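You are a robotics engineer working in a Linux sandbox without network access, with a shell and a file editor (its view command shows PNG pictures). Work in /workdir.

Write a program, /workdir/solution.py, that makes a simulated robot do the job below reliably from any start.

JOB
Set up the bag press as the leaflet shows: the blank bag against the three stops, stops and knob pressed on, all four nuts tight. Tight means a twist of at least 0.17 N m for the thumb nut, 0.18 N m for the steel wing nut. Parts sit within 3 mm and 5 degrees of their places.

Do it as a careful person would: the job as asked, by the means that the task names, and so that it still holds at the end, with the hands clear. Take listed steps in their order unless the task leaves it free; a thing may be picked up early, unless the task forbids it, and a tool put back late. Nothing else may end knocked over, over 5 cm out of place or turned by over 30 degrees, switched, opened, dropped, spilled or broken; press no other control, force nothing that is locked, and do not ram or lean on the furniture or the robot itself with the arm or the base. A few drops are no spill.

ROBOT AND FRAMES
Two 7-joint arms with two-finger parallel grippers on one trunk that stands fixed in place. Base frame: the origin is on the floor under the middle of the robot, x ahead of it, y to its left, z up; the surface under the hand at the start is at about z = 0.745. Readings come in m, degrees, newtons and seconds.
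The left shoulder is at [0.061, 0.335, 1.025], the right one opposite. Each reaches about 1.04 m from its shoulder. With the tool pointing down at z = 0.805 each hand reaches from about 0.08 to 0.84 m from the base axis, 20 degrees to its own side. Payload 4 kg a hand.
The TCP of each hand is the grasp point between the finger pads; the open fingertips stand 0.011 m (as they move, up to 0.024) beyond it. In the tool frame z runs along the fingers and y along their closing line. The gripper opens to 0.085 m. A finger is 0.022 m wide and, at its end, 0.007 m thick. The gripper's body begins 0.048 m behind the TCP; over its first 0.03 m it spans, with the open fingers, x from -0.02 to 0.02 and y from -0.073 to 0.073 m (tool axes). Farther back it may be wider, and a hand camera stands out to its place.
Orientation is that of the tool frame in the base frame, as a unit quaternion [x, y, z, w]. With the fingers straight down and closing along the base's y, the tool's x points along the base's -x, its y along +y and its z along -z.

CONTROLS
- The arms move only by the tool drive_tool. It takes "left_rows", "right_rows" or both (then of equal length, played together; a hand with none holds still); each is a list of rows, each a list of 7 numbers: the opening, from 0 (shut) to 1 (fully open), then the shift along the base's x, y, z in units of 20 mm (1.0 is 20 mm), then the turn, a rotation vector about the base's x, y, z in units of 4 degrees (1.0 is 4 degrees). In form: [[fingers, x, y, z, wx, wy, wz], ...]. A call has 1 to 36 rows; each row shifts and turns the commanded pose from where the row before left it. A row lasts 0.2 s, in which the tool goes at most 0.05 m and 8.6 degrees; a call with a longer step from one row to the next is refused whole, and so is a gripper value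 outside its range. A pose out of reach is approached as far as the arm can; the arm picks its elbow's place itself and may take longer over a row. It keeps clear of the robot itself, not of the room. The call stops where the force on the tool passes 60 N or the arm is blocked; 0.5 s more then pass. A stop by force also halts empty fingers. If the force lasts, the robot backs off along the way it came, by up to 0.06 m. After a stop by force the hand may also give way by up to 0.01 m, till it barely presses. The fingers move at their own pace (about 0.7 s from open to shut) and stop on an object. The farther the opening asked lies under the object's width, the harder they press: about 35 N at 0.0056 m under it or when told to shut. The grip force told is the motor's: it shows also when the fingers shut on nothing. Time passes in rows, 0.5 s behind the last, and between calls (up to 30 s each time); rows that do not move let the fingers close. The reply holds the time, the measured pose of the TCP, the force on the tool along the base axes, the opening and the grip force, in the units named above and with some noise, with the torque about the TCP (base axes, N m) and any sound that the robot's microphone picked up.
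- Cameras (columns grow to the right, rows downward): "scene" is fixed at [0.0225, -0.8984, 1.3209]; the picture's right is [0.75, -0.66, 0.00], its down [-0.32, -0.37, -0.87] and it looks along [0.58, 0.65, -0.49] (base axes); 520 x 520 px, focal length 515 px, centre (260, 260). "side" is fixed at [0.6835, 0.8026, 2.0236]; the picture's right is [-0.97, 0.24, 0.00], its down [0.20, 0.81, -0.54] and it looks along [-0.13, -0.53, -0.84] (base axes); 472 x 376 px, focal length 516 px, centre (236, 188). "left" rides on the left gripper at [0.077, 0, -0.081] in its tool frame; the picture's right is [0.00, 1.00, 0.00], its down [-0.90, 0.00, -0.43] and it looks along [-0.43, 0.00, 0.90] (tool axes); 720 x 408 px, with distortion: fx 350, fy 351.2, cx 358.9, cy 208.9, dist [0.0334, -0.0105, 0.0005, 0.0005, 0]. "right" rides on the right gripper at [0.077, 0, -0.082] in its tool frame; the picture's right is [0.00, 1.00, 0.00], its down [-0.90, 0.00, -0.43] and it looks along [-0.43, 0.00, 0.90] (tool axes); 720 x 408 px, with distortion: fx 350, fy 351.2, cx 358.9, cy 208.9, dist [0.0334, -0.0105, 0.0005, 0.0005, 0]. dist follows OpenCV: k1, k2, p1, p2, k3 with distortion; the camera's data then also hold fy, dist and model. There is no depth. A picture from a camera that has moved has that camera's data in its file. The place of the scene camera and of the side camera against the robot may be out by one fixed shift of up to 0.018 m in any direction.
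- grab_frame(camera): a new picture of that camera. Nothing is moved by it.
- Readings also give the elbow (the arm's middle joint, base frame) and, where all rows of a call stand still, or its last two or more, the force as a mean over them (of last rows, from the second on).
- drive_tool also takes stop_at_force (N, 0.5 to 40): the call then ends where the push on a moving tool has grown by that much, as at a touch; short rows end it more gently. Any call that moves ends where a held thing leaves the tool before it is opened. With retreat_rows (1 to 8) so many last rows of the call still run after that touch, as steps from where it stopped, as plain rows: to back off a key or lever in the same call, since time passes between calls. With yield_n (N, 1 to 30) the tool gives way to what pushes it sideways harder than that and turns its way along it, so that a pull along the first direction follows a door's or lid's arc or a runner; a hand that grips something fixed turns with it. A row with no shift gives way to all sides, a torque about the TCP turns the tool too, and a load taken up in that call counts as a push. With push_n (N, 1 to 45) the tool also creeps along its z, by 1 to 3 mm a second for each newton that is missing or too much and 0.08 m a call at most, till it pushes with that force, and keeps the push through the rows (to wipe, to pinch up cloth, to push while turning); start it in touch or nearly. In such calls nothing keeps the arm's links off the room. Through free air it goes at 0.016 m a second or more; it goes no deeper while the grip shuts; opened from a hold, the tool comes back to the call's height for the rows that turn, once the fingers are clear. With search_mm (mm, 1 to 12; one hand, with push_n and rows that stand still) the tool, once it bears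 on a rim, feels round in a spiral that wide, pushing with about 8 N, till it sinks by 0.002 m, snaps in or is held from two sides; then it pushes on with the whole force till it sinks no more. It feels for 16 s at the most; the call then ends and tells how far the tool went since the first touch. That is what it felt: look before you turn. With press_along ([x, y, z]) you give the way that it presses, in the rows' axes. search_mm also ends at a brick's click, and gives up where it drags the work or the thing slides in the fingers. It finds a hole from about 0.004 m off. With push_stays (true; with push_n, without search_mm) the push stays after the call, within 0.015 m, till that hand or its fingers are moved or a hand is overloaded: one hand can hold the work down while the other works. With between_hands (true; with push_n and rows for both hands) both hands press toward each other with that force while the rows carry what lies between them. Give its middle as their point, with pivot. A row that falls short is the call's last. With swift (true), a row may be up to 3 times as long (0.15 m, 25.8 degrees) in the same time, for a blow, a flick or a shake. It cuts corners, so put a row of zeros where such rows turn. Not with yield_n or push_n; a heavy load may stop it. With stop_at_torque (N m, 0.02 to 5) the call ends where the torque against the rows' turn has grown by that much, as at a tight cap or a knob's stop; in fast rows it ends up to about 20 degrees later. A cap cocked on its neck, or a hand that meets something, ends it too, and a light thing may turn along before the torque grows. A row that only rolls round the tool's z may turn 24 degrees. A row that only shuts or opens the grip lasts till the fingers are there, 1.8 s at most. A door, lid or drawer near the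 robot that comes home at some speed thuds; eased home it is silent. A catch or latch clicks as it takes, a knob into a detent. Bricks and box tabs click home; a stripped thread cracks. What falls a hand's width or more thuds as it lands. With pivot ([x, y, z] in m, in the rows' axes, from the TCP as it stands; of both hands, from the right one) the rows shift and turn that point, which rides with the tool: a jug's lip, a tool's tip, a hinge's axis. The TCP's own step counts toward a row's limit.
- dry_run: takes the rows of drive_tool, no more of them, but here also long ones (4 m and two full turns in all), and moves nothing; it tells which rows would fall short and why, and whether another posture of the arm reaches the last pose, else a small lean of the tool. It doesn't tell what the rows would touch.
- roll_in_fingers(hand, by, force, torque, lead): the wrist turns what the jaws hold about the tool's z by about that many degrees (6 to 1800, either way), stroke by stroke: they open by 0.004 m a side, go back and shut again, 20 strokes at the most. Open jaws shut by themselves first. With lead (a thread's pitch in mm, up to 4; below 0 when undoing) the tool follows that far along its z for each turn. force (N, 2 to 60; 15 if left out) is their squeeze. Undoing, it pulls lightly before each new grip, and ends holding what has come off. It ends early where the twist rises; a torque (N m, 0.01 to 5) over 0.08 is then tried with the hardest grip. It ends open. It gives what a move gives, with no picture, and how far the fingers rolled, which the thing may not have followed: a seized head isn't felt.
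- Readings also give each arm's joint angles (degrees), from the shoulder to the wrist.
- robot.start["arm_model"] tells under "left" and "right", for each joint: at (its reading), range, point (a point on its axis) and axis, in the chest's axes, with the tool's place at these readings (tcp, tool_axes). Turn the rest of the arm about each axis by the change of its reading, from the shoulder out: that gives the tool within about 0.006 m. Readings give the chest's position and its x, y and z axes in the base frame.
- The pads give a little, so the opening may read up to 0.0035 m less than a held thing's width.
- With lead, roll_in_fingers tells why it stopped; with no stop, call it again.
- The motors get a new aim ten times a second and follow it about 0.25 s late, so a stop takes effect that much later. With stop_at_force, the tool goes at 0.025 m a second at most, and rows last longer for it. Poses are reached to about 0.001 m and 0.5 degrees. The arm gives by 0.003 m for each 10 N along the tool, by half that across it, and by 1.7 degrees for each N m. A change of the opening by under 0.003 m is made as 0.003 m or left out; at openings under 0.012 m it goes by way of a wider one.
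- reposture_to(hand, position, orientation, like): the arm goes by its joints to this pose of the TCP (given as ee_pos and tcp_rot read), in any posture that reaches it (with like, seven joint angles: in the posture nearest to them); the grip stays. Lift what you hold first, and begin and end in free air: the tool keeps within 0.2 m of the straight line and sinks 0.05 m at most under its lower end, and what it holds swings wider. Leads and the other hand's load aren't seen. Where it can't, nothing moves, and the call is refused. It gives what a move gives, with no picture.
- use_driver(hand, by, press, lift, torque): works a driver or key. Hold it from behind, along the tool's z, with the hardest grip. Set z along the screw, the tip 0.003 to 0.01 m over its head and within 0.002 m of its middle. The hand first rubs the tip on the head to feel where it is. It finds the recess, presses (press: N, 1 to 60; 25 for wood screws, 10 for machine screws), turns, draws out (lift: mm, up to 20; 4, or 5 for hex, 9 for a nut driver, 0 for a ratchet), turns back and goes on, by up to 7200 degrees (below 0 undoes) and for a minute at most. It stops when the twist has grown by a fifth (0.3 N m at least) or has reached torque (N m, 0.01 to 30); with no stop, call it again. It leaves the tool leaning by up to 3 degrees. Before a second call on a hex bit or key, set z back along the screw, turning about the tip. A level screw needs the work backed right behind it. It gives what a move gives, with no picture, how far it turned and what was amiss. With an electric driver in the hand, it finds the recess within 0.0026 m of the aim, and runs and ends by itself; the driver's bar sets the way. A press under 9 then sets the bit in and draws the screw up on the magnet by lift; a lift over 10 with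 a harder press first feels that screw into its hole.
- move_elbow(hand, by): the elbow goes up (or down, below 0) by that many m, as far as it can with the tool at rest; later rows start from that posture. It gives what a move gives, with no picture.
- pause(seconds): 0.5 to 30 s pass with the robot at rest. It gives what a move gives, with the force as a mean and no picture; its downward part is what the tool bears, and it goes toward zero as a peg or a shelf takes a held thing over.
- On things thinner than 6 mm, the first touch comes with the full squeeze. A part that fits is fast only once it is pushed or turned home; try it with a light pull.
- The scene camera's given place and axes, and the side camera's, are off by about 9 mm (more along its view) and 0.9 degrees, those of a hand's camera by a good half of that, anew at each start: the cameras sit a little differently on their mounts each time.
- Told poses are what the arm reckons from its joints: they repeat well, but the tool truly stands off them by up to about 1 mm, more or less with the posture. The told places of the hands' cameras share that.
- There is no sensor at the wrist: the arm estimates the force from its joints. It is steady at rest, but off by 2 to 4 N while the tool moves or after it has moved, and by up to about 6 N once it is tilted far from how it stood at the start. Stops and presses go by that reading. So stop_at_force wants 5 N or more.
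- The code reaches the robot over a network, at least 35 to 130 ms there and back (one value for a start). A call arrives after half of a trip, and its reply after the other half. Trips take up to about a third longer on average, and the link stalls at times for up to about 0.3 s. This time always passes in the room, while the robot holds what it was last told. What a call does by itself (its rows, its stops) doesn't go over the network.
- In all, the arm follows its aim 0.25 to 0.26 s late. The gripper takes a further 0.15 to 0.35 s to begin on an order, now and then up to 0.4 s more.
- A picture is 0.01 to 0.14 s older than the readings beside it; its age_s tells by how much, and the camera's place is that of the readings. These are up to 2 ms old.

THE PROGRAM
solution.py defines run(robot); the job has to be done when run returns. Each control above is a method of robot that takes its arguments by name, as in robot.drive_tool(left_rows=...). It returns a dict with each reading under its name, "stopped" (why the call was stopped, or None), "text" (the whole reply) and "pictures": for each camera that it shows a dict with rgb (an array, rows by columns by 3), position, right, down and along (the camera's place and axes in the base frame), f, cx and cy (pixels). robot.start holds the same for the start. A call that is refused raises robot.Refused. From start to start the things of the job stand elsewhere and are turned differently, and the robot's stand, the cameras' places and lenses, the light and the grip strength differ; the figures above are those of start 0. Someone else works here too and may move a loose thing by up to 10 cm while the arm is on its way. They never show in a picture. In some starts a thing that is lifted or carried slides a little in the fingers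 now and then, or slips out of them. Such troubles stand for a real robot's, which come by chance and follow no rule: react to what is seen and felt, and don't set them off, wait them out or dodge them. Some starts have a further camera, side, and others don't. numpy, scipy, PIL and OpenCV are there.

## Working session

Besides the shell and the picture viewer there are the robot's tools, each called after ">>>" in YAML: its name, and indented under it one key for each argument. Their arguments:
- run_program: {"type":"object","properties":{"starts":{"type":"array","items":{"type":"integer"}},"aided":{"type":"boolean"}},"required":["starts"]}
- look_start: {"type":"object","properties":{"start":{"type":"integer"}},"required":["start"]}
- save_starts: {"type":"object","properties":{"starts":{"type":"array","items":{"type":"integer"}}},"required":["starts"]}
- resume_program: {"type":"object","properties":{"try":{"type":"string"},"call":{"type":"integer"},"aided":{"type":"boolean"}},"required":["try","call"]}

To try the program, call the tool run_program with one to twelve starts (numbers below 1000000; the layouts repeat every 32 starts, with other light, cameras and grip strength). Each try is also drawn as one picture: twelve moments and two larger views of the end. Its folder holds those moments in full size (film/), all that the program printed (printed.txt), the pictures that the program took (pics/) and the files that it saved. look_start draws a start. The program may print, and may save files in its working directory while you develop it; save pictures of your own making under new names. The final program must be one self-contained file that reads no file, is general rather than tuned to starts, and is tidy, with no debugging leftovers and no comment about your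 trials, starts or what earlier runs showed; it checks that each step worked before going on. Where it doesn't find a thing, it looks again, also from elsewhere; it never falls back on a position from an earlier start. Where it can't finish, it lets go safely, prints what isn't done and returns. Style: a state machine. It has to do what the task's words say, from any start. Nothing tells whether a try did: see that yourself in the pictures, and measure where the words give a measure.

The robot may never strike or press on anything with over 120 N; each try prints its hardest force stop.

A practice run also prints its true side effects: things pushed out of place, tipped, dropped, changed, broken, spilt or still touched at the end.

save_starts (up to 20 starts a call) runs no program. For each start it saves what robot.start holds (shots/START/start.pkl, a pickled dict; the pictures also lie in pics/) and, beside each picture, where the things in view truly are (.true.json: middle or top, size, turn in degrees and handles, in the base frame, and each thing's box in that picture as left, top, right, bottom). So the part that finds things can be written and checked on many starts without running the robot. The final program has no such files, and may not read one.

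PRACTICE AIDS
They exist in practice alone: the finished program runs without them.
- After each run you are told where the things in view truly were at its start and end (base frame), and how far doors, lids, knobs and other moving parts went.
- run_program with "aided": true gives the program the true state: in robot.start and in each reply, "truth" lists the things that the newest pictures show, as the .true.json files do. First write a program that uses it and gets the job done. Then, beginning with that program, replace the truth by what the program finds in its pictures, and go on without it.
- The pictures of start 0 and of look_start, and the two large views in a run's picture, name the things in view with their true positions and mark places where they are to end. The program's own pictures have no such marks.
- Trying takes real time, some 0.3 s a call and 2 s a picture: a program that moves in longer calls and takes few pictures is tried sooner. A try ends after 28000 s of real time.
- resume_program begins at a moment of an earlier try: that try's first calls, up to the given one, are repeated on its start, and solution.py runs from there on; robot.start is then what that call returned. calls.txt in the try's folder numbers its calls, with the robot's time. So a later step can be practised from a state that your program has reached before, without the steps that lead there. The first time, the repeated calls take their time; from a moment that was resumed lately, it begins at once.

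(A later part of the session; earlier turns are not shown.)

```bash
cd /workdir; sed -n 364,721p src/h_job.py
```

```text
    def grasp(self):
        """Makes sure from just above, if the part shows from there, that it has not been moved; takes it and lifts it."""
        arm, thing, transfer = self.arm, self.thing, self.transfer
        tool = transfer.start @ transfer.take
        back = way_out(tool)
        self.go(tool.shifted(0.035 * back), transfer.first_opening)
        views = self.world.dress([arm.look()], thing)
        seen = fit(views, thing.shape, transfer.start, (2, 2, 0.02, 0.02, 0.02, 1), (6, 4, 3, 2))
        log("pregrasp", (seen(thing.shape.centre) - thing.place) / MM, rotation_vector(seen.R @ transfer.start.R.T), edge_support(views, thing.shape, seen), edge_score(views, thing.shape, seen))  #DEV
        show("pregrasp", views[0], (thing.shape, seen))  #DEV
        if thing.kind is not BAG and edge_support(views, thing.shape, seen)[1] > 20:
            if edge_score(views, thing.shape, seen) < 0.35:
                raise Trouble("it has been moved")
            tool = seen @ transfer.take
        if not (arm.move(tool.shifted(0.03 * back)) and arm.move(tool, pace=0.005, stop_at_force=12)):
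            raise Trouble("the fingers met something on their way down")
        arm.set_opening(0 if transfer.rough else max(0, transfer.width - 8 * MM))
        log("gripped", arm.opening, transfer.width, (arm.pose.inv @ tool).p / MM)  #DEV
        if transfer.rough:
            transfer.width = max(arm.opening, 8 * MM)
        if not transfer.width - 4.5 * MM < arm.opening < max(transfer.width + 2.5 * MM, transfer.first_opening - 7.5 * MM):
            raise Trouble("the fingers did not shut on it")
        thing.in_hand = Pose((arm.pose.inv @ tool).p * (1, 0, 1)) @ transfer.hold.inv
        self.holding = True
        for any_arm in self.arms:
            any_arm.news = ""
        arm.move(arm.aim.raised(0.045), pace=0.012)
        self.check_hold()
        return self.carry

    def sight_held(self, view):
        """Finds how the part sits in the fingers: as it was taken, unless the picture clearly shows that it slid."""
        thing = self.thing
        expected, axes = view.hand @ thing.in_hand, view.hand.R
        pose = fit([view], thing.shape, expected, (1, 0.05, 0.02, 0.02, 0.1, 0.02), (5, 3, 2, 2), axes)
        starts = [expected.turned(turn(axes[:, 1], angle), view.hand.p).shifted(-drop * Z) for angle in (-8, 0, 8) for drop in (0, 4 * MM)]
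        slid = max((fit([view], thing.shape, start, (5, 0.05, 5, 0.05, 10, 0.05), (10, 6, 4, 3, 2, 2), axes) for start in starts),
                   key=lambda it: edge_score([view], thing.shape, it))
        scores = [edge_score([view], thing.shape, it) for it in (pose, slid)]
        log("held", *[(axes.T @ (it(thing.shape.centre) - expected(thing.shape.centre)) / MM, axes.T @ rotation_vector(it.R @ expected.R.T)) for it in (pose, slid)], scores)  #DEV
        clearly = scores[1] > scores[0] + 0.1 + 0.2 * ramp(distance(slid, pose), 4 * MM, 1.5 * MM)
        thing.in_hand = view.hand.inv @ (slid if clearly else pose)
        show("held", view, (thing.shape, view.hand @ thing.in_hand))  #DEV
        if max(scores) < 0.25 or clearly and np.linalg.norm(rotation_vector(slid.R @ expected.R.T)) > 9:
            raise Trouble("it has twisted in the fingers")

    def carry(self):
        """Brings the part near its target, and looks at both."""
        arm, thing, transfer, step = self.arm, self.thing, self.transfer, self.step
        self.target = transfer.goal
        above = (self.target @ thing.in_hand.inv).raised(0.018 + step.entry * transfer.final)
        blind = thing.kind in (BAG, SCREEN) or not transfer.final
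        base = self.world.one(step.base)
        self.go(above if blind else hover_pose(self.world, arm, thing, above, base.pose((step.pins or base.shape).points)))
        self.check_hold()
        if thing.kind is BAG:
            return self.lay_bag
        view = arm.look()
        if not transfer.rough:
            self.sight_held(view)
        if not transfer.final:
            step.stagings += 1
            return self.set_down
        thing.pose = view.hand @ thing.in_hand
        if not blind:
            self.target = self.sight_base([view]) @ self.target
        return self.seat

    def set_down(self):
        """Lowers the part onto the mat, for a new grip or for the other hand."""
        tool = self.target @ self.thing.in_hand.inv
        self.go(tool.raised(0.015))
        self.check_hold()
        self.arm.move(tool.raised(-0.5 * MM), pace=0.004, stop_at_force=10)
        log("set down", (self.arm.pose.p - tool.p) / MM, self.arm.reply["stopped"])  #DEV
        self.release()
        self.obstacle = None
        return self.choose

    def seat(self):
        """Lowers the part onto its pins or into its place; where it bears on a rim, it feels for the way in."""
        arm, step, tool = self.arm, self.step, self.target @ self.thing.in_hand.inv
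        above = tool.raised(step.entry + 0.01)
        self.go(above)
        self.check_hold()
        arm.move(above)
        if step.kind in LEAD_INS:
            tool = self.lead_in(tool, *LEAD_INS[step.kind])
        for attempt in range(5):
            height = arm.pose.p[2] - tool.p[2]
            if attempt == 0 or height > step.entry + 3 * MM:
                arm.move(tool.raised(-0.006), pace=0.0025, stop_at_force=7)
            else:
                arm.feel_down(12)
            log("seat", (arm.pose.p - tool.p) / MM, rotation_vector(arm.pose.R @ tool.R.T), arm.force, (arm.reply["stopped"] or "")[:50])  #DEV
            self.check_hold()
            on_its_pins = attempt > 1 and step.entry - 6 * MM > height
            if arm.pose.p[2] - tool.p[2] < step.perch + (6.5 if on_its_pins else 1.5) * MM:
                self.release()
                return self.fasten
            if np.linalg.norm((arm.pose.p - tool.p)[:2]) > 8 * MM:
                break
        raise Trouble("it does not go down")

    def lead_in(self, tool, corner, stations):
        """Dips one edge in, slides it against its wall and levels the part; returns the pose for seating it."""
        across, away = self.target.R[:, 0], self.target.R[:, 1]
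        side = 1 if self.target.inv(tool.p)[0] > 0 else -1
        pivot, height = self.target(np.r_[corner, 0] * (side, 1, 0) * MM), 0
        for pitch, roll, outward, forward, up in stations:
            leaning = tool.turned(turn(across, -pitch) @ turn(away, side * roll), pivot)
            pose = leaning.shifted((side * outward * across + forward * away + up * Z) * MM)
            if up > height - 2:
                self.arm.move(pose, pace=0.002, swing=1.2)
            elif not self.arm.move(pose, pace=0.003, stop_at_force=8):
                raise Trouble("it meets something on its way in")
            log("lead", (self.arm.pose.p - pose.p) / MM, self.arm.force)  #DEV
            height = up
        return pose.raised(-height * MM)

    def release(self):
        arm = self.arm
        self.thing.pose, self.holding = arm.pose @ self.thing.in_hand, False
        arm.set_opening(self.transfer.last_opening)
        if not arm.move(arm.aim.shifted(0.04 * way_out(arm.aim)), pace=0.015):
            arm.take_pose_as_aim()

    def lay_bag(self):
        """Stands the bag just behind the front stops, and lowers it onto its back with the far finger."""
        arm, bag = self.arm, self.thing
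        tool, foot = self.target @ bag.in_hand.inv, self.target((0, -57.5 * MM, 0))
        across = self.goal.R[:, 0]
        leaning = tool.turned(turn(across, -10), foot)
        arm.move(tool, leaning, pace=0.006, swing=3)
        self.holding = False
        arm.set_opening(0.022)
        top = self.target((0, 57.5 * MM, 0))
        tips = leaning((0, 0, fingertip(0.022) - 0.014))
        along = (tips - top) @ across * across
        arc = [Pose(foot + turn(across, -angle) @ (top - foot) + along - 0.011 * self.goal.R[:, 1] - (fingertip(0.022) - 0.014) * tool.R[:, 2], tool.R)
               for angle in range(20, 61, 5)]
        arm.move(*arc, pace=0.008, swing=3)
        arm.move(arm.aim.shifted(0.02 * self.goal.R[:, 1]), arm.aim.shifted(0.025 * self.goal.R[:, 1] + 0.04 * Z), pace=0.006)
        bag.pose = self.goal.shifted(3 * MM * across)
        return self.align_bag

    # ------------------------------------------------------------ states: making a part fast

    def fasten(self):
        return {STOP: self.press, KNOB: self.press, THUMB_NUT: self.screw_thumb_nut, WING_NUT: self.screw_wing_nut,
                BAG: self.align_bag}.get(self.step.kind, self.check)

    def press(self):
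        """Presses the part home with the shut fingertips, listening for its snap."""
        thing = self.thing
        top = np.r_[thing.pose.p[:2], self.goal(thing.shape.corners)[:, 2].max()]
        stance = fingertip_stance(self.world, self.favouring(self.arm, 1), top, thing)
        if not stance:
            raise Trouble("no hand can press it")
        arm, pose = stance
        self.use(arm)
        self.go(pose.raised(0.015), 0)
        self.descend(pose.raised(0.014), pose.raised(-0.045), 40, 0.003)
        left = abs(arm.pose.p[2] - pose.p[2])
        if not self.snapped and left < self.step.perch + MM:
            arm.move(pose.raised(-0.037), pace=0.003)
        log("pressed", (arm.pose.p - pose.p) / MM, arm.force, self.snapped)  #DEV
        arm.move(pose.raised(0.03))
        if left > (self.step.perch + MM if self.snapped else 1.2 * MM * (self.step.troubles > 1)):
            raise Trouble("it is not home")
        thing.pose = Pose(np.r_[thing.pose.p[:2], self.goal.p[2]], self.goal.R)
        return self.check

    def begin_strokes(self, height, opening, carried):
        """Strokes round the nut as it will sit in the end, and how far above that it is now."""
        nut = self.thing
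        rise = np.clip(nut.pose.p[2] - self.goal.p[2], 0, self.step.perch)
        nut.pose = placed(*nut.pose.p[:2], self.goal.p[2], nut.pose.yaw)
        strokes = plan_strokes(self.world, self.favouring(self.arm, 1), nut, height, opening, carried)
        if not strokes:
            raise Trouble("no hand can turn it")
        log("strokes", strokes.arm.side, strokes.lean, strokes.first, strokes.last, rise / MM)  #DEV
        self.use(strokes.arm)
        return strokes, rise

    def straddle(self, strokes, yaw, rise, opening):
        """Brings the open fingers down round the nut."""
        self.go(strokes.at(yaw, 0.034), opening)
        if not self.descend(strokes.at(yaw, 0.032), strokes.at(yaw, rise), 12, 0.005):
            raise Trouble("the fingers met something on their way down")

    def screw_thumb_nut(self):
        """Turns the nut with the hardest grip, stroke by stroke, till it stands and its corners force the fingers apart."""
        strokes, rise = self.begin_strokes(6.5 * MM, 0.034, True)
        arm, first, last = self.arm, strokes.first, strokes.last
        self.straddle(strokes, first, rise, 0.034)
        while rise > -6 * THREAD_PITCH:
            arm.set_opening(0.015)
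            if abs(arm.opening - 0.023) > 3 * MM:
                raise Trouble("the fingers did not shut on it")
            openings = []
            for start, end in itertools.pairwise([first, *np.linspace(last, last + 44, 5 if rise < MM else 1)[::-1]]):
                strokes.sweep(start, end, max(rise, 0))
                openings.append(arm.opening)
            log("stroke", rise / MM, (arm.pose.p - arm.aim.p) / MM, arm.force, np.round(np.array(openings) / MM, 1))  #DEV
            arm.set_opening(0.034)
            if (openings - np.minimum.accumulate(openings)).max() > 0.6 * MM:
                arm.move(arm.aim.raised(0.04), pace=0.015)
                return self.check
            rise -= (first - last) / 360 * THREAD_PITCH
            strokes.sweep(last, first, max(rise, 0))
        raise Trouble("it does not get tight")

    def screw_wing_nut(self):
        """Drives the wings round between the nearly shut fingers, half a turn a time, till the twist rises twice running."""
        strokes, rise = self.begin_strokes(10 * MM, 0.047, False)
        arm, wings, last, tight = self.arm, self.thing.pose.yaw, strokes.last + 15, 0

        def entry():
            return strokes.first - (strokes.first - wings) % 180

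        yaw = entry()
        self.straddle(strokes, yaw, rise, 0.03)
        while rise > -5 * THREAD_PITCH:
            arm.set_opening(0.02)
            if arm.opening > 0.026:
                raise Trouble("the wings lie across the fingers")
            through = strokes.sweep(yaw, last, max(rise, 0), rise < 2.3 * MM, stop_at_torque=0.4)
            log("stroke", rise / MM, yaw, arm.yaw, (arm.pose.p - arm.aim.p) / MM, arm.force, arm.torque, (arm.reply["stopped"] or "")[:60])  #DEV
            for _ in range(0 if through else 5):
                if arm.torque[2] < 0.42:
                    arm.move(strokes.at(arm.yaw - 3, max(rise, 0)))
                    log("   on", arm.torque[2], arm.opening)  #DEV
            rise -= max(yaw - arm.yaw - 35, 0) / 360 * THREAD_PITCH
            wings, twist = arm.yaw + 35, arm.let_go(0.047)
            log("   twist", twist)  #DEV
            tight = tight + 1 if twist > 0.26 else 0
            if tight == 2:
                arm.move(arm.aim.raised(0.04), pace=0.015)
                self.thing.pose = placed(*self.thing.pose.p, wings)
                return self.check
            strokes.sweep(arm.yaw, entry(), max(rise, 0))
            yaw = entry()
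        raise Trouble("it does not get tight")

    def align_bag(self):
        """Measures the gaps between the bag and the three stops."""
        world, bag = self.world, self.thing
        views = self.look_at(self.goal.p, 0.3, 0, bag)
        world.track_stops(views)
        views = world.dress(views, bag)
        guesses = [placed(*bag.pose.p[:2], PLATE_LEVEL, bag.pose.yaw)] + [self.goal @ placed(yaw=yaw) for yaw in range(-9, 10, 3)]
        starts = [slid_onto_edges(views, [bag.shape], pose, 0.022) for pose in guesses]
        seen = best(sighting(views, BAG, fit(views, bag.shape, start, (4, 4, 0.05, 0.02, 0.02, 4), (8, 5, 3, 2, 2))) for start in starts)
        log("bag", (self.goal.inv @ seen.pose).p / MM, (self.goal.inv @ seen.pose).yaw, seen.rating)  #DEV
        show("bag", views[0], (bag.shape, seen.pose), (THREE_STOPS_SHAPE, world.plate.pose))  #DEV
        if seen.rating < SURE:
            raise Trouble("it does not lie flat on the plate")
        bag.pose = seen.pose
        return self.nudge_bag if self.bag_gaps().max() > (0.3 + 0.15 * self.step.nudges) * MM else self.next_step

    def bag_gaps(self):
        """How far the bag stands off the left stop and off the two front stops."""
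        moved = (self.goal.inv @ self.thing.pose)(BAG_CONTACTS) - BAG_CONTACTS
        return moved[(0, 1, 2), (0, 1, 1)]

    def nudge_bag(self):
        """Closes the widest gap that a hand gets at: the shut fingertips push the bag's opposite edge, till it bears lightly."""
        bag, gaps, pad = self.thing, self.bag_gaps(), 6.65 * MM
        self.step.nudges += 1
        for contacts, inward, spot, past in sorted(BAG_PUSHES, key=lambda push: -gaps[push[0]].sum()):
            edge = np.multiply(spot, MM)
            start = bag.pose(edge - (pad + 2 * MM) * inward)
            reach = self.goal.R @ inward * ((edge - self.goal.inv(start)) @ inward - pad + past * MM)
            stance = gaps[contacts].max() > 0 and fingertip_stance(self.world, self.favouring(self.arm, 2), start, bag, reach=reach)
            if stance and self.step.nudges < MOST_NUDGES:
                arm, pose = stance
                self.use(arm)
                self.go(pose.raised(0.015), 0)
                arm.move(pose.raised(0.014), pose.raised(-2 * MM), pace=0.004)
                pose = pose.raised(arm.pose.p[2] - pose.p[2] - 0.7 * MM)
                arm.move(pose, pose.shifted(reach), pace=0.002)
                log("nudged", spot, reach / MM, (arm.pose.p - arm.aim.p) / MM, (pose.p[2] - stance[1].p[2]) / MM, arm.force)  #DEV
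                arm.move(pose.shifted(reach - 2 * MM * unit(reach)), pose.raised(0.045), pace=0.01)
                return self.align_bag
        raise Trouble("it does not come to lie against the stops")

    # ------------------------------------------------------------ states: checking, recovering, ending

    def check(self):
        """Looks whether the part sits at its place; if not, it finds out how else the part lies."""
        thing = self.thing
        views = self.look_at(thing.place, 0.15 + thing.shape.radius, None, thing)
        if not self.sight_in_place(views):
            self.lost = None if self.world.spot_again(views, thing) else thing
            self.plate_in_doubt = True
            raise Trouble("it does not sit at its place")
        return self.next_step

    def next_step(self):
        thing, goal = self.thing, self.goal
        self.plate_in_doubt |= np.linalg.norm((thing.pose.p - goal.p)[:2]) > 3 * MM
        thing.pose = placed(*goal.p, thing.pose.yaw if thing.kind is WING_NUT else goal.yaw)
        thing.base, self.obstacle = self.world.one(self.step.base), None
        done = self.steps.pop(0)
        return self.recheck_bag if done.kind is SQUEEGEE or done.kind is SCREEN and done.troubles else self.choose

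    def recheck_bag(self):
        """Takes up the bag's step again: the bag lies loose, and the work above it may have shifted it."""
        self.steps.insert(0, next(step for step in leaflet_steps() if step.kind is BAG))
        self.thing = self.world.one(BAG)
        self.thing.base = None
        return self.align_bag

    def track_plate(self):
        """Looks whether the plate has been shifted."""
        self.plate_in_doubt = False
        self.world.track_plate(self.look_at(self.world.plate.pose.p, 0.36, None, *self.world.all(BAG, SCREEN)))
        return self.choose

    def recover(self):
        """Frees the hand, setting down what it holds, so that the step can begin anew."""
        arm, thing = self.arm, self.thing
        if not self.world.all(PINS):
            return self.survey if self.world.plate else self.find_plate
        if thing:
            thing.troubles += 1
        self.plate_in_doubt |= self.step.troubles % 3 == 2
        arm.take_pose_as_aim()
        if self.holding:
            arm.move(arm.aim.raised(0.05), pace=0.015)
            self.check_hold()
            self.target = plan_putting_aside(self.world, arm, thing)
            if self.target:
                return self.set_down
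            return self.give_up
        if self.world.clearance(hand_boxes(arm.opening), arm.pose) < 0.01:
            arm.set_opening(min(arm.opening + 2 * PLAY, FULL_OPENING))
            arm.move(arm.aim.raised(0.04), pace=0.015)
        return self.choose

    def give_up(self):
        """Lets go of what is held where it touches down, and tells what is not done."""
        print("Not done:", ", ".join(step.kind.name for step in self.steps))
        if self.holding:
            self.arm.move(self.arm.aim.raised(MAT_LEVEL - self.arm.aim.p[2]), pace=0.005, stop_at_force=8)
            self.release()
        if self.arm:
            self.park()

    def finish(self):
        self.park()
        print("The bag press is set up.")


def run(robot):
    job = Job(robot)
    job.run(job.find_plate)
```

```bash
cd /workdir; cat src/c_arm.py; cat exp/lay.py; cat conf.sh; cat tmp/conf.json; cat build.py
```

```text
# ---------------------------------------------------------------- the arms

def tool_rotation(yaw, lean=(0, 0, 0)):
    """The tool pointing down with its camera toward the yaw, then leant by a level rotation vector."""
    return Rotation.from_rotvec(lean, degrees=True).as_matrix() @ turn(Z, yaw) @ DOWN


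def yaw_and_lean(R):
    lean = unit(np.cross(-Z, R[:, 2])) * angle_between(-Z, R[:, 2])
    return heading(Rotation.from_rotvec(lean, degrees=True).inv().apply(R[:, 0])), lean


def distance(a, b):
    """One figure for how far two poses lie apart: a degree counts as a millimetre."""
    return np.linalg.norm(a.p - b.p) + np.linalg.norm(rotation_vector(a.R @ b.R.T)) * MM


class Arm:
    """One arm with its gripper and its camera."""

    def __init__(self, robot, side):
        self.robot, self.side = robot, side
        self.outward = -Y if side == "right" else Y
        self.shoulder = SHOULDER * (1, self.outward[1], 1)
        self.easy_spot = 0.75 * self.shoulder + 0.45 * X
        self.news = ""
        self.read(robot.start)
        self.aim, self.yaw = self.pose, yaw_and_lean(self.pose.R)[0]
        self.asked_opening = self.opening
        self.told_camera = self.pose.inv @ View(robot.start["pictures"][side]).told
        self.mount, self.grey = Pose(), np.ones(3)
        self.missed = []

    def read(self, reply):
        def value(name):
            return np.array(reply[f"{self.side}_{name}"], float)

        self.reply = reply
        self.news += reply.get("text") or ""
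        self.pose = Pose(value("ee_pos"), Rotation.from_quat(value("tcp_rot")).as_matrix())
        self.opening, self.force, self.torque = float(value("opening")), value("contact_force"), value("ft_torque")
        self.elbow = value("elbow")

    def posture(self, p, R):
        """With the elbow upright: the wrist's distance from the shoulder, and its twist, bend and winding."""
        def signed(a, b, about):
            return np.degrees(np.arctan2((np.cross(a, b) * about).sum(-1), (a * b).sum(-1)))

        along = R[..., 2]
        reach = p - WRIST_BEHIND * along - self.shoulder
        span = np.linalg.norm(reach, axis=-1, keepdims=True)
        elbow_axis = unit(np.cross(Z, reach))
        cosine = np.clip((span ** 2 + FOREARM ** 2 - UPPER_ARM ** 2) / (2 * span * FOREARM), -1, 1)
        forearm = (cosine * reach - np.sqrt(1 - cosine ** 2) * np.cross(reach, elbow_axis)) / span
        hinge = unit(np.cross(forearm, along))
        return span[..., 0], signed(elbow_axis, hinge, forearm), signed(forearm, along, hinge), signed(hinge, -R[..., 1], -along)

    def strain(self, p, R):
        """How awkward these poses are for the arm: 0 where it is at ease, infinite out of its reach."""
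        span, twist, bend, wind = self.posture(p, R)
        strain = (ramp(span, 0.7, 0.726) + ramp(span, 0.3, 0.255) + 2 * ramp(bend, 22, 8) + ramp(bend, 100, 112)
                  + ramp(np.abs(twist), 60, 115) + 0.3 * ramp(np.abs(wind), 90, 155) + 2 * ramp(np.abs(wind), 155, 180))
        for pose in self.missed:
            strain = strain + 8 * (np.linalg.norm(p - pose.p, axis=-1) < 0.06) * ((R * pose.R).sum((-2, -1)) > 2.7)
        apart = np.linalg.norm((p - WRIST_BEHIND * R[..., 2] - self.shoulder * (1, -1, 1))[..., :2], axis=-1)
        return np.where((span > 0.255) & (span < 0.726) & (bend < 112) & (np.abs(twist) < 115) & (apart > 0.21), strain, np.inf)

    def winding(self, pose, yaw):
        """How far the wrist is wound at this pose with this unwrapped yaw."""
        plain = yaw - heading(pose.p - WRIST_BEHIND * pose.R[:, 2] - self.shoulder)
        return plain + np.clip(wrap(self.posture(pose.p, pose.R)[3] - plain), -60, 60)

    def course(self, waypoints, pace=0.045, swing=8.0):
        """Poses from the aim through the waypoints, a row apart, each with its unwrapped yaw."""
        here, yaw = self.aim, self.yaw
        steps = []
        for there in waypoints:
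            lean = yaw_and_lean(here.R)[1]
            new_yaw, new_lean = yaw_and_lean(there.R)
            new_yaw = yaw + wrap(new_yaw - yaw)
            if np.linalg.norm(there.p - here.p) > 0.1 or abs(new_yaw - yaw) > 20:
                new_yaw -= 360 * round(self.winding(there, new_yaw) / 360)
            sweep = abs(new_yaw - yaw) + np.linalg.norm(new_lean - lean)
            count = int(np.ceil(max(np.linalg.norm(there.p - here.p) / pace, sweep / swing, 1e-6)))
            for s in np.arange(1, count + 1) / count:
                part_yaw = yaw + s * (new_yaw - yaw)
                steps.append((Pose(here.p + s * (there.p - here.p), tool_rotation(part_yaw, lean + s * (new_lean - lean))), part_yaw))
            here, yaw = there, new_yaw
        return steps

    def rows(self, poses):
        return [[float(np.clip(self.asked_opening / FULL_OPENING, 0, 1)), *((b.p - a.p) / 0.02).tolist(),
                 *(rotation_vector(b.R @ a.R.T) / 4).tolist()] for a, b in zip([self.aim] + poses, poses)]

    def drive(self, rows, **options):
        self.read(self.robot.drive_tool(**{f"{self.side}_rows": rows}, **options))
        return self.reply["stopped"]

    def take_pose_as_aim(self):
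        """After a call that ended elsewhere than planned: the last joint tells which way the wrist is wound."""
        self.aim, self.yaw = self.pose, yaw_and_lean(self.pose.R)[0]
        wound = -self.outward[1] * self.reply[f"{self.side}_joint angles"][6]
        self.yaw += 360 * round((wound - self.winding(self.pose, self.yaw)) / 360)

    def move(self, *waypoints, opening=None, pace=0.045, swing=8.0, **options):
        """Goes through the waypoints; tells whether nothing stopped it.  The aim follows the robot's commanded pose."""
        if opening is not None:
            self.asked_opening = opening
        steps = self.course(waypoints, pace, swing)
        for first in range(0, len(steps), 36):
            poses = [pose for pose, _ in steps[first:first + 36]]
            stopped = self.drive(self.rows(poses), **options)
            if stopped and "row's line" in stopped and "stop_at_force" in options:
                along = unit(poses[-1].p - ([self.aim] + poses)[-2].p)
                self.aim = poses[-1].shifted(along * (along @ (self.pose.p - poses[-1].p)))
                return False
            if stopped or "now the measured one" in self.reply["text"]:
                self.take_pose_as_aim()
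                return False
            self.aim, self.yaw = steps[first + len(poses) - 1]
        log_miss(self)  #DEV
        return True

    def trim(self):
        """In free air, takes up half of what the aim and the measured pose have drifted apart."""
        half_turn = Rotation.from_rotvec(rotation_vector(self.pose.R @ self.aim.R.T) / 2, degrees=True).as_matrix()
        self.aim = Pose((self.aim.p + self.pose.p) / 2, half_turn @ self.aim.R)

    def set_opening(self, opening):
        self.asked_opening = opening
        if self.drive(self.rows([self.aim])) and "now the measured one" in self.reply["text"]:
            self.take_pose_as_aim()

    def let_go(self, opening):
        """Opens the fingers; tells the twist about the upright that they bore till then."""
        twist = self.torque[2]
        self.set_opening(opening)
        return twist - self.torque[2]

    def feel_down(self, force):
        """Presses down, feels round in a spiral where it bears on a rim, and eases off a push that stays."""
        self.drive(self.rows([self.aim] * 2), push_n=force, search_mm=4, press_along=[0, 0, -1])
        self.take_pose_as_aim()
        if not self.reply["stopped"] and np.linalg.norm(self.force) > 5:
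            self.aim = self.pose.shifted(-GIVE_PER_NEWTON * self.force)
            self.move(self.pose, pace=0.004)

    def raise_elbow(self):
        """Brings the elbow back upright if it has swung aside."""
        reach = self.pose.p - WRIST_BEHIND * self.pose.R[:, 2] - self.shoulder
        along = unit(reach)
        bulge = self.elbow - self.shoulder - along * (along @ (self.elbow - self.shoulder))
        upright = unit(Z - along * along[2]) * np.linalg.norm(bulge)
        if angle_between(bulge, upright) > 25 and upright[2] - bulge[2] > 0.012:
            self.read(self.robot.move_elbow(hand=self.side, by=float(upright[2] - bulge[2])))
            self.take_pose_as_aim()

    def unwind(self):
        """From free air, goes by its joints to an easy posture high over the bench."""
        home = Pose(self.shoulder + (0.36, 0, 0.09), DOWN)
        self.read(self.robot.reposture_to(hand=self.side, position=home.p.tolist(), like=[0, 15, 0, 85, 0, 80, 0],
                                          orientation=Rotation.from_matrix(home.R).as_quat().tolist()))
        self.aim, self.yaw = home, 0.0

    def picture(self):
        """A picture is older than the camera's place that comes with it, so the arm is given time to come to rest."""
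        time.sleep(0.3)
        return self.robot.grab_frame(camera=self.side)["pictures"][self.side]

    def view(self, picture, opening=None):
        view = View(picture, self.mount, self.grey)
        view.hand = view.told @ self.told_camera.inv
        view.blockers = [(finger_shape(round((opening or self.opening) / MM)), view.hand, 0.6 * MM)]
        return view

    def look(self):
        return self.view(self.picture())
def HOOK(job):
    m0=Arm.move
    def lay(self):
        arm, bag = self.arm, self.thing
        tool, foot = self.target @ bag.in_hand.inv, self.target((0, -57.5 * MM, 0))
        across = self.goal.R[:, 0]
        leaning = tool.turned(turn(across, -10), foot)
        snap('before',arm)
        log('start',(arm.pose.p-tool.p)/MM,arm.force)
        arm.move(tool, leaning, pace=0.006, swing=3)
        log('lowered',(arm.pose.p-arm.aim.p)/MM,arm.force); snap('low',arm)
        self.holding = False
        arm.set_opening(0.022)
        log('opened',(arm.pose.p-arm.aim.p)/MM,arm.force); snap('open',arm)
        top = self.target((0, 57.5 * MM, 0))
        tips = leaning((0, 0, fingertip(0.022) - 0.014))
        along = (tips - top) @ across * across
        arc = [Pose(foot + turn(across, -angle) @ (top - foot) + along - 0.011 * self.goal.R[:, 1] - (fingertip(0.022) - 0.014) * tool.R[:, 2], tool.R)
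               for angle in range(20, 61, 5)]
        for a in arc:
            arm.move(a, pace=0.008, swing=3); log('arc',(arm.pose.p-arm.aim.p)/MM,arm.force)
        snap('arc',arm)
        return None
    Job.lay_bag=lay
#!/bin/bash
# conf.sh RUN CALL 'extra json' [hook]
printf '{"resume":["/workdir/runs/%s/ck_%04d.pkl"],%s}' $1 $2 "$3" > /workdir/tmp/conf.json; cd /workdir; ls runs/$1/ck_$(printf %04d $2).pkl; python3 build.py dev $4
{"resume":["/workdir/runs/044_start285/ck_0194.pkl"],"real":300,"troubles":1,"keep_steps":1}"""build.py            -> lib.py and final solution.py (no #DEV lines)
   build.py dev [extra.py] -> solution.py with logging and checkpoints"""
import glob,sys
s=''.join(open(f).read() for f in sorted(glob.glob('/workdir/src/*.py')))
clean=''.join(l for l in s.splitlines(True) if not l.rstrip().endswith('#DEV'))
open('/workdir/lib.py','w').write(clean)
if len(sys.argv)>1:
    s+='\n\n'+open('/workdir/exp/devwrap.py').read()
    for f in sys.argv[2:]: s+='\n\n'+open(f).read()
    open('/workdir/solution.py','w').write(s)
else: open('/workdir/solution.py','w').write(clean)
```

```bash
cd /workdir; ls runs | tail -12; cat runs/044_start285/log.txt | grep -n -i -A60 "press bag\|^.*bag" | sed -n 1,120p | cut -c1-260
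```

```text
042_start326
042_start327
042_start328
042_start329
044_start240
044_start285
044_start288
044_start291
044_start322
044_start326
044_start327
045_start285
7:      bag's stand [-305.2 158.3 -7.5] -90.2 0 0
8:      bag [-304.2 156.5 45.0] -90.2 91.4 0.881
9-      screen [-372.3 -68.8 -4.3] 14.9 0.288 0.84
10-      squeegee [357.5 236.3 14.7] 67.2 1.055 0.945
11-      holder [310.5 150.5 -9.0] -89.8 0.318 1.102
12-      hinge bar [-311.8 92.2 3.9] -90.0 0.467 0.942
13-      thumb nut [215.5 -79.1 -11.0] -1.687 0.909 1.162
14-      jaw [352.6 -17.0 -13.0] -89.2 12.1 1.255
15-      jaw [414.1 -16.8 -12.8] -89.6 12.8 1.191
16-      knob [469.8 -166.2 -7.1] 0.869 1.038 1.236
17-      rest [464.2 -105.7 -8.3] 73.0 0.859 1.152
18-      hinge block [457.5 49.9 -8.6] -131.5 0.532 1.316
19-      hinge block [244.2 38.5 -8.1] 19.5 0.055 1.244
20-      keeper [331.4 50.4 -14.9] -179.1 1.68 1.308
21-      thumb nut [274.0 -79.9 -9.4] 2.5 0.112 1.134
22-      stop [205.8 -172.6 -10.3] -2.1 1.289 1.151
23-      keeper [447.2 128.0 -14.1] -180.0 0.347 1.254
24-      stop [267.2 -171.4 -9.6] -2.3 1.158 1.047
25-      stop [335.0 -163.5 -9.8] 1.863 0.659 1.026
26-      rest [176.2 118.5 -8.1] -91.0 0.126 1.058
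27-      wing nut [391.7 -68.7 -10.2] 83.7 90.0 0.942
28-      wing nut [338.5 -79.5 -5.7] 90.1 0.555 1.13
29-   plate [0.547 -0.029 0.772] -90.0 hunches ()
30-choose stop #37 t81 v1 right
31-inspect stop #37 t81 v1 right
32-   inspect stop ([0.46 0.384 1.336] [0.375 -0.234 0.754] -5.5 0 1.192)
33-plan stop #41 t117 v2 right
34-   transfer right final 0.339 w 18.0 pick [0.375 -0.234 0.783] -65.5 [-0 -0 0] put [0.548 0.106 0.801] 0.023 [0 -0 0]
35-grasp stop #41 t117 v2 right
36-   pregrasp [0.521 -0.278 -0] [0 0 0.012] (64.5 78.8) 0.789
37-   gripped 0.018 0.018 [-0.351 -0.318 -0.445]
38-carry stop #47 t127 v3 right
39-   held ([0.996 -0.004 0] [-0 0.002 0]) ([-0.073 -0.002 1.224] [0 7.7 0]) (0.62 0.656)
40-   base [-1.065 0.3 0] 0.993
41-seat stop #49 t131 v5 right
42-   seat [0.281 0.422 9.0] [-0.229 0.113 0.092] [0.2 0.3 1.9] stopped in row 8 (right hand): the force on the to
43-   HEARD heard: snap
44-   seat [0.981 -1.378 -0.301] [0.115 -0.002 -0.023] [1.7 0.9 0.4] stopped in row 2 (right hand): it sank and bears a
45-fasten stop #55 t142 v5 right
46-press stop #55 t142 v5 right
47-   pressed [0.055 0.438 0.671] [0.6 -0.6 3.9] True
48-check stop #58 t148 v5 right
49-   in place [-0.261 0.086 -1.422] [0.134 -0.278 -1.238] 0.811 0.951
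50-choose stop #62 t151 v6 right
51-inspect stop #62 t151 v6 right
52-   inspect stop ([-0.157 0.941 0.581] [0.375 -0.295 0.754] -7.0 0 1.092)
53-plan stop #66 t156 v7 right
54-   transfer right final 0.376 w 18.0 pick [0.376 -0.296 0.783] -67.0 [4.6 1.956 -0] put [0.479 0.095 0.801] 30.0 [-2.5 4.3 0]
55-grasp stop #66 t156 v7 right
56-   pregrasp [0.883 -0.843 -0] [0 -0 0] (57.1 78.8) 0.698
57-   gripped 0.018 0.018 [-0.028 0.806 0.132]
58-carry stop #72 t167 v8 right
59-   held ([0.803 -0.003 0] [-0 0.001 0]) ([0.415 -0.002 0.344] [-0 5.9 0]) (0.64 0.702)
60-   base [-0.45 0 0] 0.939
61-seat stop #74 t171 v10 right
62-   seat [-0.106 0.294 9.2] [0.37 0.082 0.009] [0 -0.7 0.9] stopped in row 8 (right hand): the force on the to
63-   seat [0.794 -1.206 1.429] [0.459 -0.249 0.013] [-0.2 0.2 2.4] stopped in row 2 (right hand): it sank and bears a
64-fasten stop #80 t182 v10 right
65-press stop #80 t182 v10 right
66-   HEARD heard: snap
67-   pressed [0.261 0.517 0.371] [0.2 -2.3 3.0] True
68-check stop #83 t188 v10 right
--
146:choose bag #184 t357 v31 left
147:inspect bag #184 t357 v31 left
148:   inspect bag ([2.1 14.6 -1.807] [0.706 0.29 0.815] -89.8 93.0 1.013)
149:plan bag #188 t365 v32 left
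150-   transfer left final 0.025 w 4.0 pick [0.702 0.29 0.878] -89.8 [0.388 -3.0 0] put [0.494 -0.052 0.894] -90.0 [0 -0 0]
151:grasp bag #188 t365 v32 left
152-   pregrasp [-0.572 -0.001 0] [-0 -0 -0.266] (68.5 117.7) 0.568
153-   gripped 0.001 0.004 [-0.011 0.845 -0.19]
154:carry bag #194 t375 v33 left
155:lay_bag bag #195 t380 v33 left
156-   MISS [2.2 -0.73 9.1] [-0.147 -0.594 0.152] [1.8 0.1 14.0] 
157:align_bag bag #199 t392 v33 left
158:   bag [1.734 0.904 -0.014] 0.178 1.327
159:nudge_bag bag #203 t396 v34 left
160-   nudged (145 0 0) [0.013 6.2 0] [-1.186 -1.962 0] -2.3 [-0.7 -2.8 0.3]
161:align_bag bag #207 t408 v34 left
162:   bag [-0.983 1.07 -0.005] 0.201 1.309
163:nudge_bag bag #211 t411 v35 left
164-   MISS [0.281 0.411 3.2] [-0.099 -0.403 0.139] [0 0.3 6.3] 
165-   nudged (99 57.5 0) [-5.9 0.01 -0] [0.398 1.201 0.8] 0.475 [1.3 0.1 2.5]
166:align_bag bag #215 t422 v35 left
167:   bag [-1.017 -0.294 0.006] -0.186 1.318
168-choose squeegee #219 t427 v36 left
169-inspect squeegee #219 t427 v36 left
170-   inspect squeegee ([-0.656 0.44 -3.6] [0.783 -0.386 0.75] 67.5 0.521 1.074)
171-plan squeegee #224 t439 v37 right
172-   transfer right final 1.438 w 17.2 pick [0.781 -0.388 0.821] 67.5 [8.7 -3.9 0] put [0.409 -0.031 0.843] 89.9 [10.0 -0.019 0]
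173-grasp squeegee #224 t439 v37 right
174-   pregrasp [0.096 -1.321 0] [0 -0 -0.13] (87.2 165.9) 0.516
175-   gripped 0.018 0.017 [0.019 0.135 0.064]
176-carry squeegee #230 t452 v38 right
177-   held ([-0.51 0.001 -0] [0.001 0.009 -0]) ([0.6 -0.001 -3.2] [-0.001 -1.432 0.001]) (0.446 0.58)
178-   base [-1.512 -0.681 0] 0.735
179-seat squeegee #232 t456 v40 right
180-   lead [0.5 0.19 0.665] [-0.1 -0.3 -0.3]
181-   lead [0.3 0.39 -0.235] [0.1 -0.6 0.7]
182-   lead [0.299 0.69 0.465] [0.1 -0.4 0.3]
183-   lead [0.7 0.096 -0.038] [0.5 -1 -0.6]
184-   lead [0.601 -0.204 -0.438] [0.1 -0.6 -0.6]
185-   seat [0.601 0.296 2.8] [-0.317 0.063 0.154] [0 0.3 1.3] stopped in row 7 (right hand): the force on the to
186-   TEXT (the right tool went since the first touch: [0.0007, -0.0022, -0.0015])
187-   seat [1.101 -1.104 0.262] [0.344 -0.082 -0.023] [1.6 2.2 -0.5] 
188-fasten squeegee #244 t489 v40 right
189-check squeegee #244 t489 v40 right
190-   in place [-0.188 -1.294 0.059] [-0.314 0.624 -0.157] 0.591 0.835
191:recheck_bag  #248 t492 v41 right
192:align_bag bag #248 t492 v41 right
193:   bag [-1.063 -0.267 -0.022] -0.199 1.297
194-choose  #252 t497 v42 right
195-finish  #252 t497 v42 right
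```

```bash
cd /workdir; sed -n 185,235p runs/044_start285/calls.txt | cut -c1-330; cat runs/045_start285*/log.txt | cut -c1-200; cat exp/devwrap.py
```

```text
185 363.5 s drive_tool
186 363.9 s grab_frame
187 365.0 s drive_tool
188 365.4 s grab_frame
189 369.4 s drive_tool
190 369.8 s grab_frame
191 370.7 s drive_tool
192 372.5 s drive_tool
193 373.9 s drive_tool
194 375.3 s drive_tool
195 380.0 s drive_tool
196 382.8 s drive_tool
197 384.4 s drive_tool
198 389.0 s drive_tool
199 391.8 s drive_tool
200 395.0 s drive_tool
201 395.4 s grab_frame
202 396.5 s drive_tool
203 396.9 s grab_frame
204 401.8 s drive_tool
205 404.4 s drive_tool
206 406.0 s drive_tool
207 407.8 s drive_tool
208 409.6 s drive_tool
209 410.0 s grab_frame
210 411.0 s drive_tool
211 411.4 s grab_frame
212 417.1 s drive_tool
213 418.9 s drive_tool
214 420.5 s drive_tool
215 422.3 s drive_tool
216 425.7 s drive_tool
217 426.1 s grab_frame
218 427.1 s drive_tool
219 427.6 s grab_frame
220 434.5 s drive_tool
221 437.5 s drive_tool
222 437.9 s grab_frame
223 439.2 s drive_tool
224 439.6 s grab_frame
225 445.6 s drive_tool
226 446.0 s grab_frame
227 446.8 s drive_tool
228 448.6 s drive_tool
229 450.1 s drive_tool
230 451.5 s drive_tool
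231 456.5 s drive_tool
232 456.9 s grab_frame
233 458.5 s drive_tool
234 459.3 s drive_tool
235 461.0 s drive_tool
   resumed /workdir/runs/044_start285/ck_0194.pkl
carry bag #194 t0 v1 left
   start [-0.594 -0.421 36.0] [-0.6 0.5 0.2]
   MISS [1.802 -1.43 9.3] [0 -0.755 -0.023] [1.9 0.1 13.8] 
   lowered [1.802 -1.43 9.3] [1.9 0.1 13.8]
   opened [1.802 -1.33 9.2] [-0.7 0.5 1.6]
   arc [0.073 -0.233 1.313] [-0.4 -0.1 0.5]
   arc [-0.096 -0.337 0.352] [0.5 1 1]
   arc [-0.694 0.06 -0.215] [0.9 0.5 0.8]
   arc [0.444 -0.144 0.275] [-0.9 0.7 1.2]
   arc [-0.715 -0.547 0.283] [-0.7 1 0.5]
   arc [-0.812 -0.05 -0.04] [0.3 1.4 1.8]
   arc [-0.09 -0.453 -0.143] [-0.6 0.4 1]
   arc [0.003 -0.255 0.816] [0.5 1.2 0.2]
   arc [-0.287 -0.057 -0.122] [-0.3 0.7 0.3]
import pickle,os,sys,json,time,io,traceback
_log=open('log.txt','w'); _S={'n':0,'t':0.0,'pic':0,'t0':time.time()}
def _f(x):
    if isinstance(x,np.ndarray): return '['+' '.join(_f(float(v)) for v in x.ravel())+']'
    if isinstance(x,(float,np.floating)): return f'{x:.1f}' if abs(x)>=2 else f'{x:.3f}'.rstrip('0').rstrip('.') or '0'
    if isinstance(x,(tuple,list)): return '('+' '.join(_f(v) for v in x)+')'
    return str(x).replace('\n',' / ').replace('; the commanded pose is now the measured one','').replace('it sank and bears again, or is held from two sides','sank')
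def log(*a): _log.write('   '+' '.join(_f(x) for x in a)+'\n'); _log.flush()
def log_miss(arm):
    if distance(arm.aim,arm.pose)>3.5*MM:
        t=arm.reply['text']; log('MISS',(arm.pose.p-arm.aim.p)/MM,rotation_vector(arm.pose.R@arm.aim.R.T),arm.force,t[t.index('chest axes'):].partition('\n')[2][:300])
def log_world(w):
    for t in w.things: log('  ',t.kind.name,w.plate.pose.inv(t.place)/MM,t.pose.yaw,t.pose.tilt,t.rating)
    log('plate',w.plate.pose.p,w.plate.pose.yaw,'hunches',[(r,k[0].tone,w.plate.pose.inv(p)[:2]/MM) for r,k,p in w.hunches])
def log_transfer(t):
    a,b=t.start@t.take,t.goal@t.hold
    log('transfer',t.arm.side,'final' if t.final else 'ROUGH' if t.rough else 'STAGE',t.cost,'w',t.width/MM,'pick',a.p,*yaw_and_lean(a.R),'put',b.p,*yaw_and_lean(b.R))
def show(tag,view,*pairs):
    uv=view.project(pairs[0][1](pairs[0][0].corners)); lo=np.maximum(uv.min(0)-40,0).astype(int); hi=np.minimum(uv.max(0)+40,view.size).astype(int)
    if (hi<=lo+2).any(): lo,hi=np.zeros(2,int),view.size
    s=400/max(hi-lo); im=cv2.resize(np.ascontiguousarray(view.rgb[lo[1]:hi[1],lo[0]:hi[0],::-1]),None,fx=s,fy=s,interpolation=cv2.INTER_CUBIC)
    for sh,po in pairs:
        for p in shown_edges(view,sh,po)[2]: cv2.circle(im,tuple(np.round(((p-lo+0.5)*s-0.5)*8).astype(int)),8,(255,0,255),-1,cv2.LINE_AA,3)
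    _S['pic']+=1; cv2.imwrite(f"v{_S['pic']:03d}_{tag}.jpg",im); log('pic',_S['pic'])if 0 else None
def snap(tag,arm):
    for cam in ('scene',arm.side):
        _S['pic']+=1; cv2.imwrite(f"v{_S['pic']:03d}_{tag}_{cam}.jpg",arm.robot.grab_frame(camera=cam)['pictures'][cam]['rgb'][:,:,::-1])
class _Counting:
    def __init__(s,r): s._r=r; s.start=r.start; s.Refused=r.Refused
    def __getattr__(s,name):
        def call(**kw):
            try: reply=getattr(s._r,name)(**kw)
            except s.Refused as e: log('REFUSED',name,str(e)[:300]); raise
            _S['n']+=1; _S['t']=reply.get('t',_S['t']); text=reply.get('text') or ''
            if name in('move_elbow','reposture_to'): log(name,kw.get('by'))
            if not reply.get('stopped') and ('measured one' in text or 'push_n' in kw): log('TEXT',[l for l in text.split('\n') if not l.startswith(('left','right','chest','t:'))])
            if 'heard' in text: log('HEARD',text[text.index('heard'):].split('\n')[0])
            if reply.get('stopped') and not ({'stop_at_force','push_n','stop_at_torque'}&set(kw) and 'limit' not in reply['stopped'] and 'left' not in reply['stopped'][30:]): log('STOPPED',reply['stopped'][:250])
            return reply
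        return call
_KINDS={k.name:k for k in list(globals().values()) if isinstance(k,Kind)}
_CLS={c.__name__:c for c in (Pose,Thing,World,Arm,Step,Transfer)}
def _pack(o,memo):
    if isinstance(o,Kind): return ('@kind',o.name)
    if isinstance(o,(Shape,_Counting)): return None
    if type(o).__name__ in _CLS:
        if id(o) not in memo: memo[id(o)]={'@cls':type(o).__name__}; memo[id(o)].update({k:_pack(v,memo) for k,v in vars(o).items() if k not in('reply','pins')})
        return memo[id(o)]
    if isinstance(o,(list,tuple)): return type(o)(_pack(v,memo) for v in o)
    return o
def _unpack(o,memo):
    if isinstance(o,tuple) and o and isinstance(o[0],str) and o[0]=='@kind': return _KINDS[o[1]]
    if isinstance(o,dict) and '@cls' in o:
        if id(o) not in memo:
            x=memo[id(o)]=object.__new__(_CLS[o['@cls']]); vars(x).update({k:_unpack(v,memo) for k,v in o.items() if k!='@cls'})
            if isinstance(x,Thing): x.shape=x.kind.shape
        return memo[id(o)]
    if isinstance(o,(list,tuple)): return type(o)(_unpack(v,memo) for v in o)
    return o
def _wrap(name,f):
    def state(self):
        if name in('choose','fasten','carry','seat','check','align_bag'):
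            memo={}; pickle.dump((name,{k:_pack(v,memo) for k,v in vars(self).items()}),open(f"ck_{_S['n']:04d}.pkl",'wb'))
        _log.write(f"{name} {self.steps[0].kind.name if self.steps else ''} #{_S['n']} t{_S['t']:.0f} v{_S['pic']+1} {self.arm.side if self.arm else ''}\n"); _log.flush()
        if name=='choose' and len(self.steps)<=CONF.get('until',-1): return None
        if time.time()-_S['t0']>CONF.get('real',3600): log('OUT OF TIME'); return None
        try: return f(self)
        except Trouble as e:
            log('TROUBLE',e); _S['troubles']=_S.get('troubles',0)+1
            if _S['troubles']>=CONF.get('troubles',99): return None
            raise
    return state
for _n in 'find_plate survey choose follow_hunch search search_nearby inspect plan sight_bar grasp carry set_down seat lay_bag fasten press screw_thumb_nut screw_wing_nut align_bag nudge_bag check recheck_bag track_plate recover give_up finish'.split():
    setattr(Job,_n,_wrap(_n,getattr(Job,_n)))
CONF=json.load(open('/workdir/tmp/conf.json')); HOOK=None
def run(robot):
    r=_Counting(robot); t0=time.time()
    if robot.start['t']>1 and CONF.get('resume'):
        found=[]
        for ck in CONF['resume']:
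            name,d=pickle.load(open(ck,'rb'))
            found.append((sum(np.linalg.norm(a['pose']['p']-np.array(robot.start[a['side']+'_ee_pos'])) for a in d['arms']) if 'left_ee_pos' in robot.start else 0,ck,name,d))
        _,ck,name,d=min(found,key=lambda f:f[0]); memo={}
        job=object.__new__(Job); vars(job).update({k:_unpack(v,memo) for k,v in d.items()}); job.robot=r; _S['n']=int(ck[-8:-4]); log('resumed',ck)
        for a in job.arms: a.robot=r; a.reply=robot.start
        if 'left_ee_pos' not in robot.start:
            rep=r.pause(seconds=.5)
            for a in job.arms: a.read(rep)
        fresh=leaflet_steps(); fresh=fresh[len(fresh)-len(job.steps):]
        job.steps=fresh if not CONF.get('keep_steps') else job.steps
        first=getattr(job,CONF.get('state') or name)
    else: job=Job(r); first=job.find_plate
    if CONF.get('only'): job.steps=[s for s in job.steps if s.kind.name in CONF['only']]
    try:
        if HOOK: first=HOOK(job) or first
        if first!='end': job.run(first)
    except Exception: log(traceback.format_exc()); raise
    finally: print('left',len(job.steps),'t',round(_S['t']),'real',round(time.time()-t0),'calls',_S['n'])
```

```bash
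cd /workdir; cat > solution.py <<'E'
def run(robot):
    robot.pause(seconds=0.5)
E
```

```text
(no output)
```

>>> resume_program:
  try: "044_start285"
  call: 207

```text
start 285: the program ran to its end; ended at 407 s after 1 calls; force stops 0; side effects: none; picture: runs/046_start285/film.png
truly, at the start (base frame, m): screen rest middle [0.441, -0.493, 0.765], turned 73.0 degrees; screen rest middle [0.666, -0.206, 0.765], turned -91.0 degrees; hinge block middle [0.596, -0.487, 0.764], turned -132.0 degrees; hinge block middle [0.585, -0.274, 0.764], turned 19.0 degrees; hinge bar middle [0.638, 0.282, 0.776], turned -90.0 degrees; hinge keeper middle [0.597, -0.361, 0.758], turned -179.0 degrees; hinge keeper middle [0.674, -0.477, 0.758], turned 180.0 degrees; flat paper bag middle [0.704, 0.29, 0.815], turned -90.0 degrees; small printing screen middle [0.477, 0.342, 0.768], turned 15.0 degrees; clamp jaw middle [0.529, -0.382, 0.759], turned -90.0 degrees; clamp jaw middle [0.529, -0.444, 0.759], turned -90.0 degrees; small squeegee middle [0.783, -0.387, 0.787], turned -113.0 degrees; register stop middle [0.374, -0.235, 0.763], turned 171.0 degrees; register stop middle [0.375, -0.296, 0.763], turned 122.0 degrees; register stop middle [0.383, -0.364, 0.763], turned -152.0 degrees; thumb nut middle [0.467, -0.245, 0.762], turned -90.0 degrees
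truly, at the end (base frame, m): screen rest middle [0.441, -0.493, 0.765], turned 73.0 degrees; screen rest middle [0.666, -0.206, 0.765], turned -91.0 degrees; hinge block middle [0.665, -0.148, 0.782], turned -90.0 degrees; hinge block middle [0.665, 0.089, 0.782], turned -93.0 degrees; hinge bar middle [0.638, -0.029, 0.794], turned -90.0 degrees; hinge keeper middle [0.597, -0.361, 0.758], turned -179.0 degrees; hinge keeper middle [0.674, -0.477, 0.758], turned 180.0 degrees; flat paper bag middle [0.546, -0.048, 0.773], turned -90.0 degrees; small printing screen middle [0.477, 0.342, 0.768], turned 15.0 degrees; clamp jaw middle [0.529, -0.382, 0.759], turned -90.0 degrees; clamp jaw middle [0.529, -0.444, 0.759], turned -90.0 degrees; small squeegee middle [0.783, -0.387, 0.787], turned -113.0 degrees; register stop middle [0.547, 0.105, 0.781], turned -120.0 degrees; register stop middle [0.478, -0.152, 0.781], turned -172.0 degrees; thumb nut middle [0.467, -0.245, 0.762], turned -90.0 degrees; thumb nut middle [0.467, -0.303, 0.762], turned -90.0 degrees
```

>>> resume_program:
  try: "044_start285"
  call: 215

```text
start 285: the program ran to its end; ended at 423 s after 1 calls; force stops 0; side effects: none; picture: runs/047_start285/film.png
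truly, at the start (base frame, m): screen rest middle [0.441, -0.493, 0.765], turned 73.0 degrees; screen rest middle [0.666, -0.206, 0.765], turned -91.0 degrees; hinge block middle [0.596, -0.487, 0.764], turned -132.0 degrees; hinge block middle [0.585, -0.274, 0.764], turned 19.0 degrees; hinge bar middle [0.638, 0.282, 0.776], turned -90.0 degrees; hinge keeper middle [0.597, -0.361, 0.758], turned -179.0 degrees; hinge keeper middle [0.674, -0.477, 0.758], turned 180.0 degrees; flat paper bag middle [0.704, 0.29, 0.815], turned -90.0 degrees; small printing screen middle [0.477, 0.342, 0.768], turned 15.0 degrees; clamp jaw middle [0.529, -0.382, 0.759], turned -90.0 degrees; clamp jaw middle [0.529, -0.444, 0.759], turned -90.0 degrees; small squeegee middle [0.783, -0.387, 0.787], turned -113.0 degrees; register stop middle [0.374, -0.235, 0.763], turned 171.0 degrees; register stop middle [0.375, -0.296, 0.763], turned 122.0 degrees; register stop middle [0.383, -0.364, 0.763], turned -152.0 degrees; thumb nut middle [0.467, -0.245, 0.762], turned -90.0 degrees
truly, at the end (base frame, m): screen rest middle [0.441, -0.493, 0.765], turned 73.0 degrees; screen rest middle [0.666, -0.206, 0.765], turned -91.0 degrees; hinge block middle [0.665, -0.148, 0.782], turned -90.0 degrees; hinge block middle [0.665, 0.089, 0.782], turned -93.0 degrees; hinge bar middle [0.638, -0.029, 0.794], turned -90.0 degrees; hinge keeper middle [0.597, -0.361, 0.758], turned -179.0 degrees; hinge keeper middle [0.674, -0.477, 0.758], turned 180.0 degrees; flat paper bag middle [0.545, -0.048, 0.773], turned -90.0 degrees; small printing screen middle [0.477, 0.342, 0.768], turned 15.0 degrees; clamp jaw middle [0.529, -0.382, 0.759], turned -90.0 degrees; clamp jaw middle [0.529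, -0.444, 0.759], turned -90.0 degrees; small squeegee middle [0.783, -0.387, 0.787], turned -113.0 degrees; register stop middle [0.478, 0.092, 0.781], turned -138.0 degrees; register stop middle [0.478, -0.152, 0.781], turned -172.0 degrees; thumb nut middle [0.467, -0.245, 0.762], turned -90.0 degrees; thumb nut middle [0.467, -0.303, 0.762], turned -90.0 degrees
```

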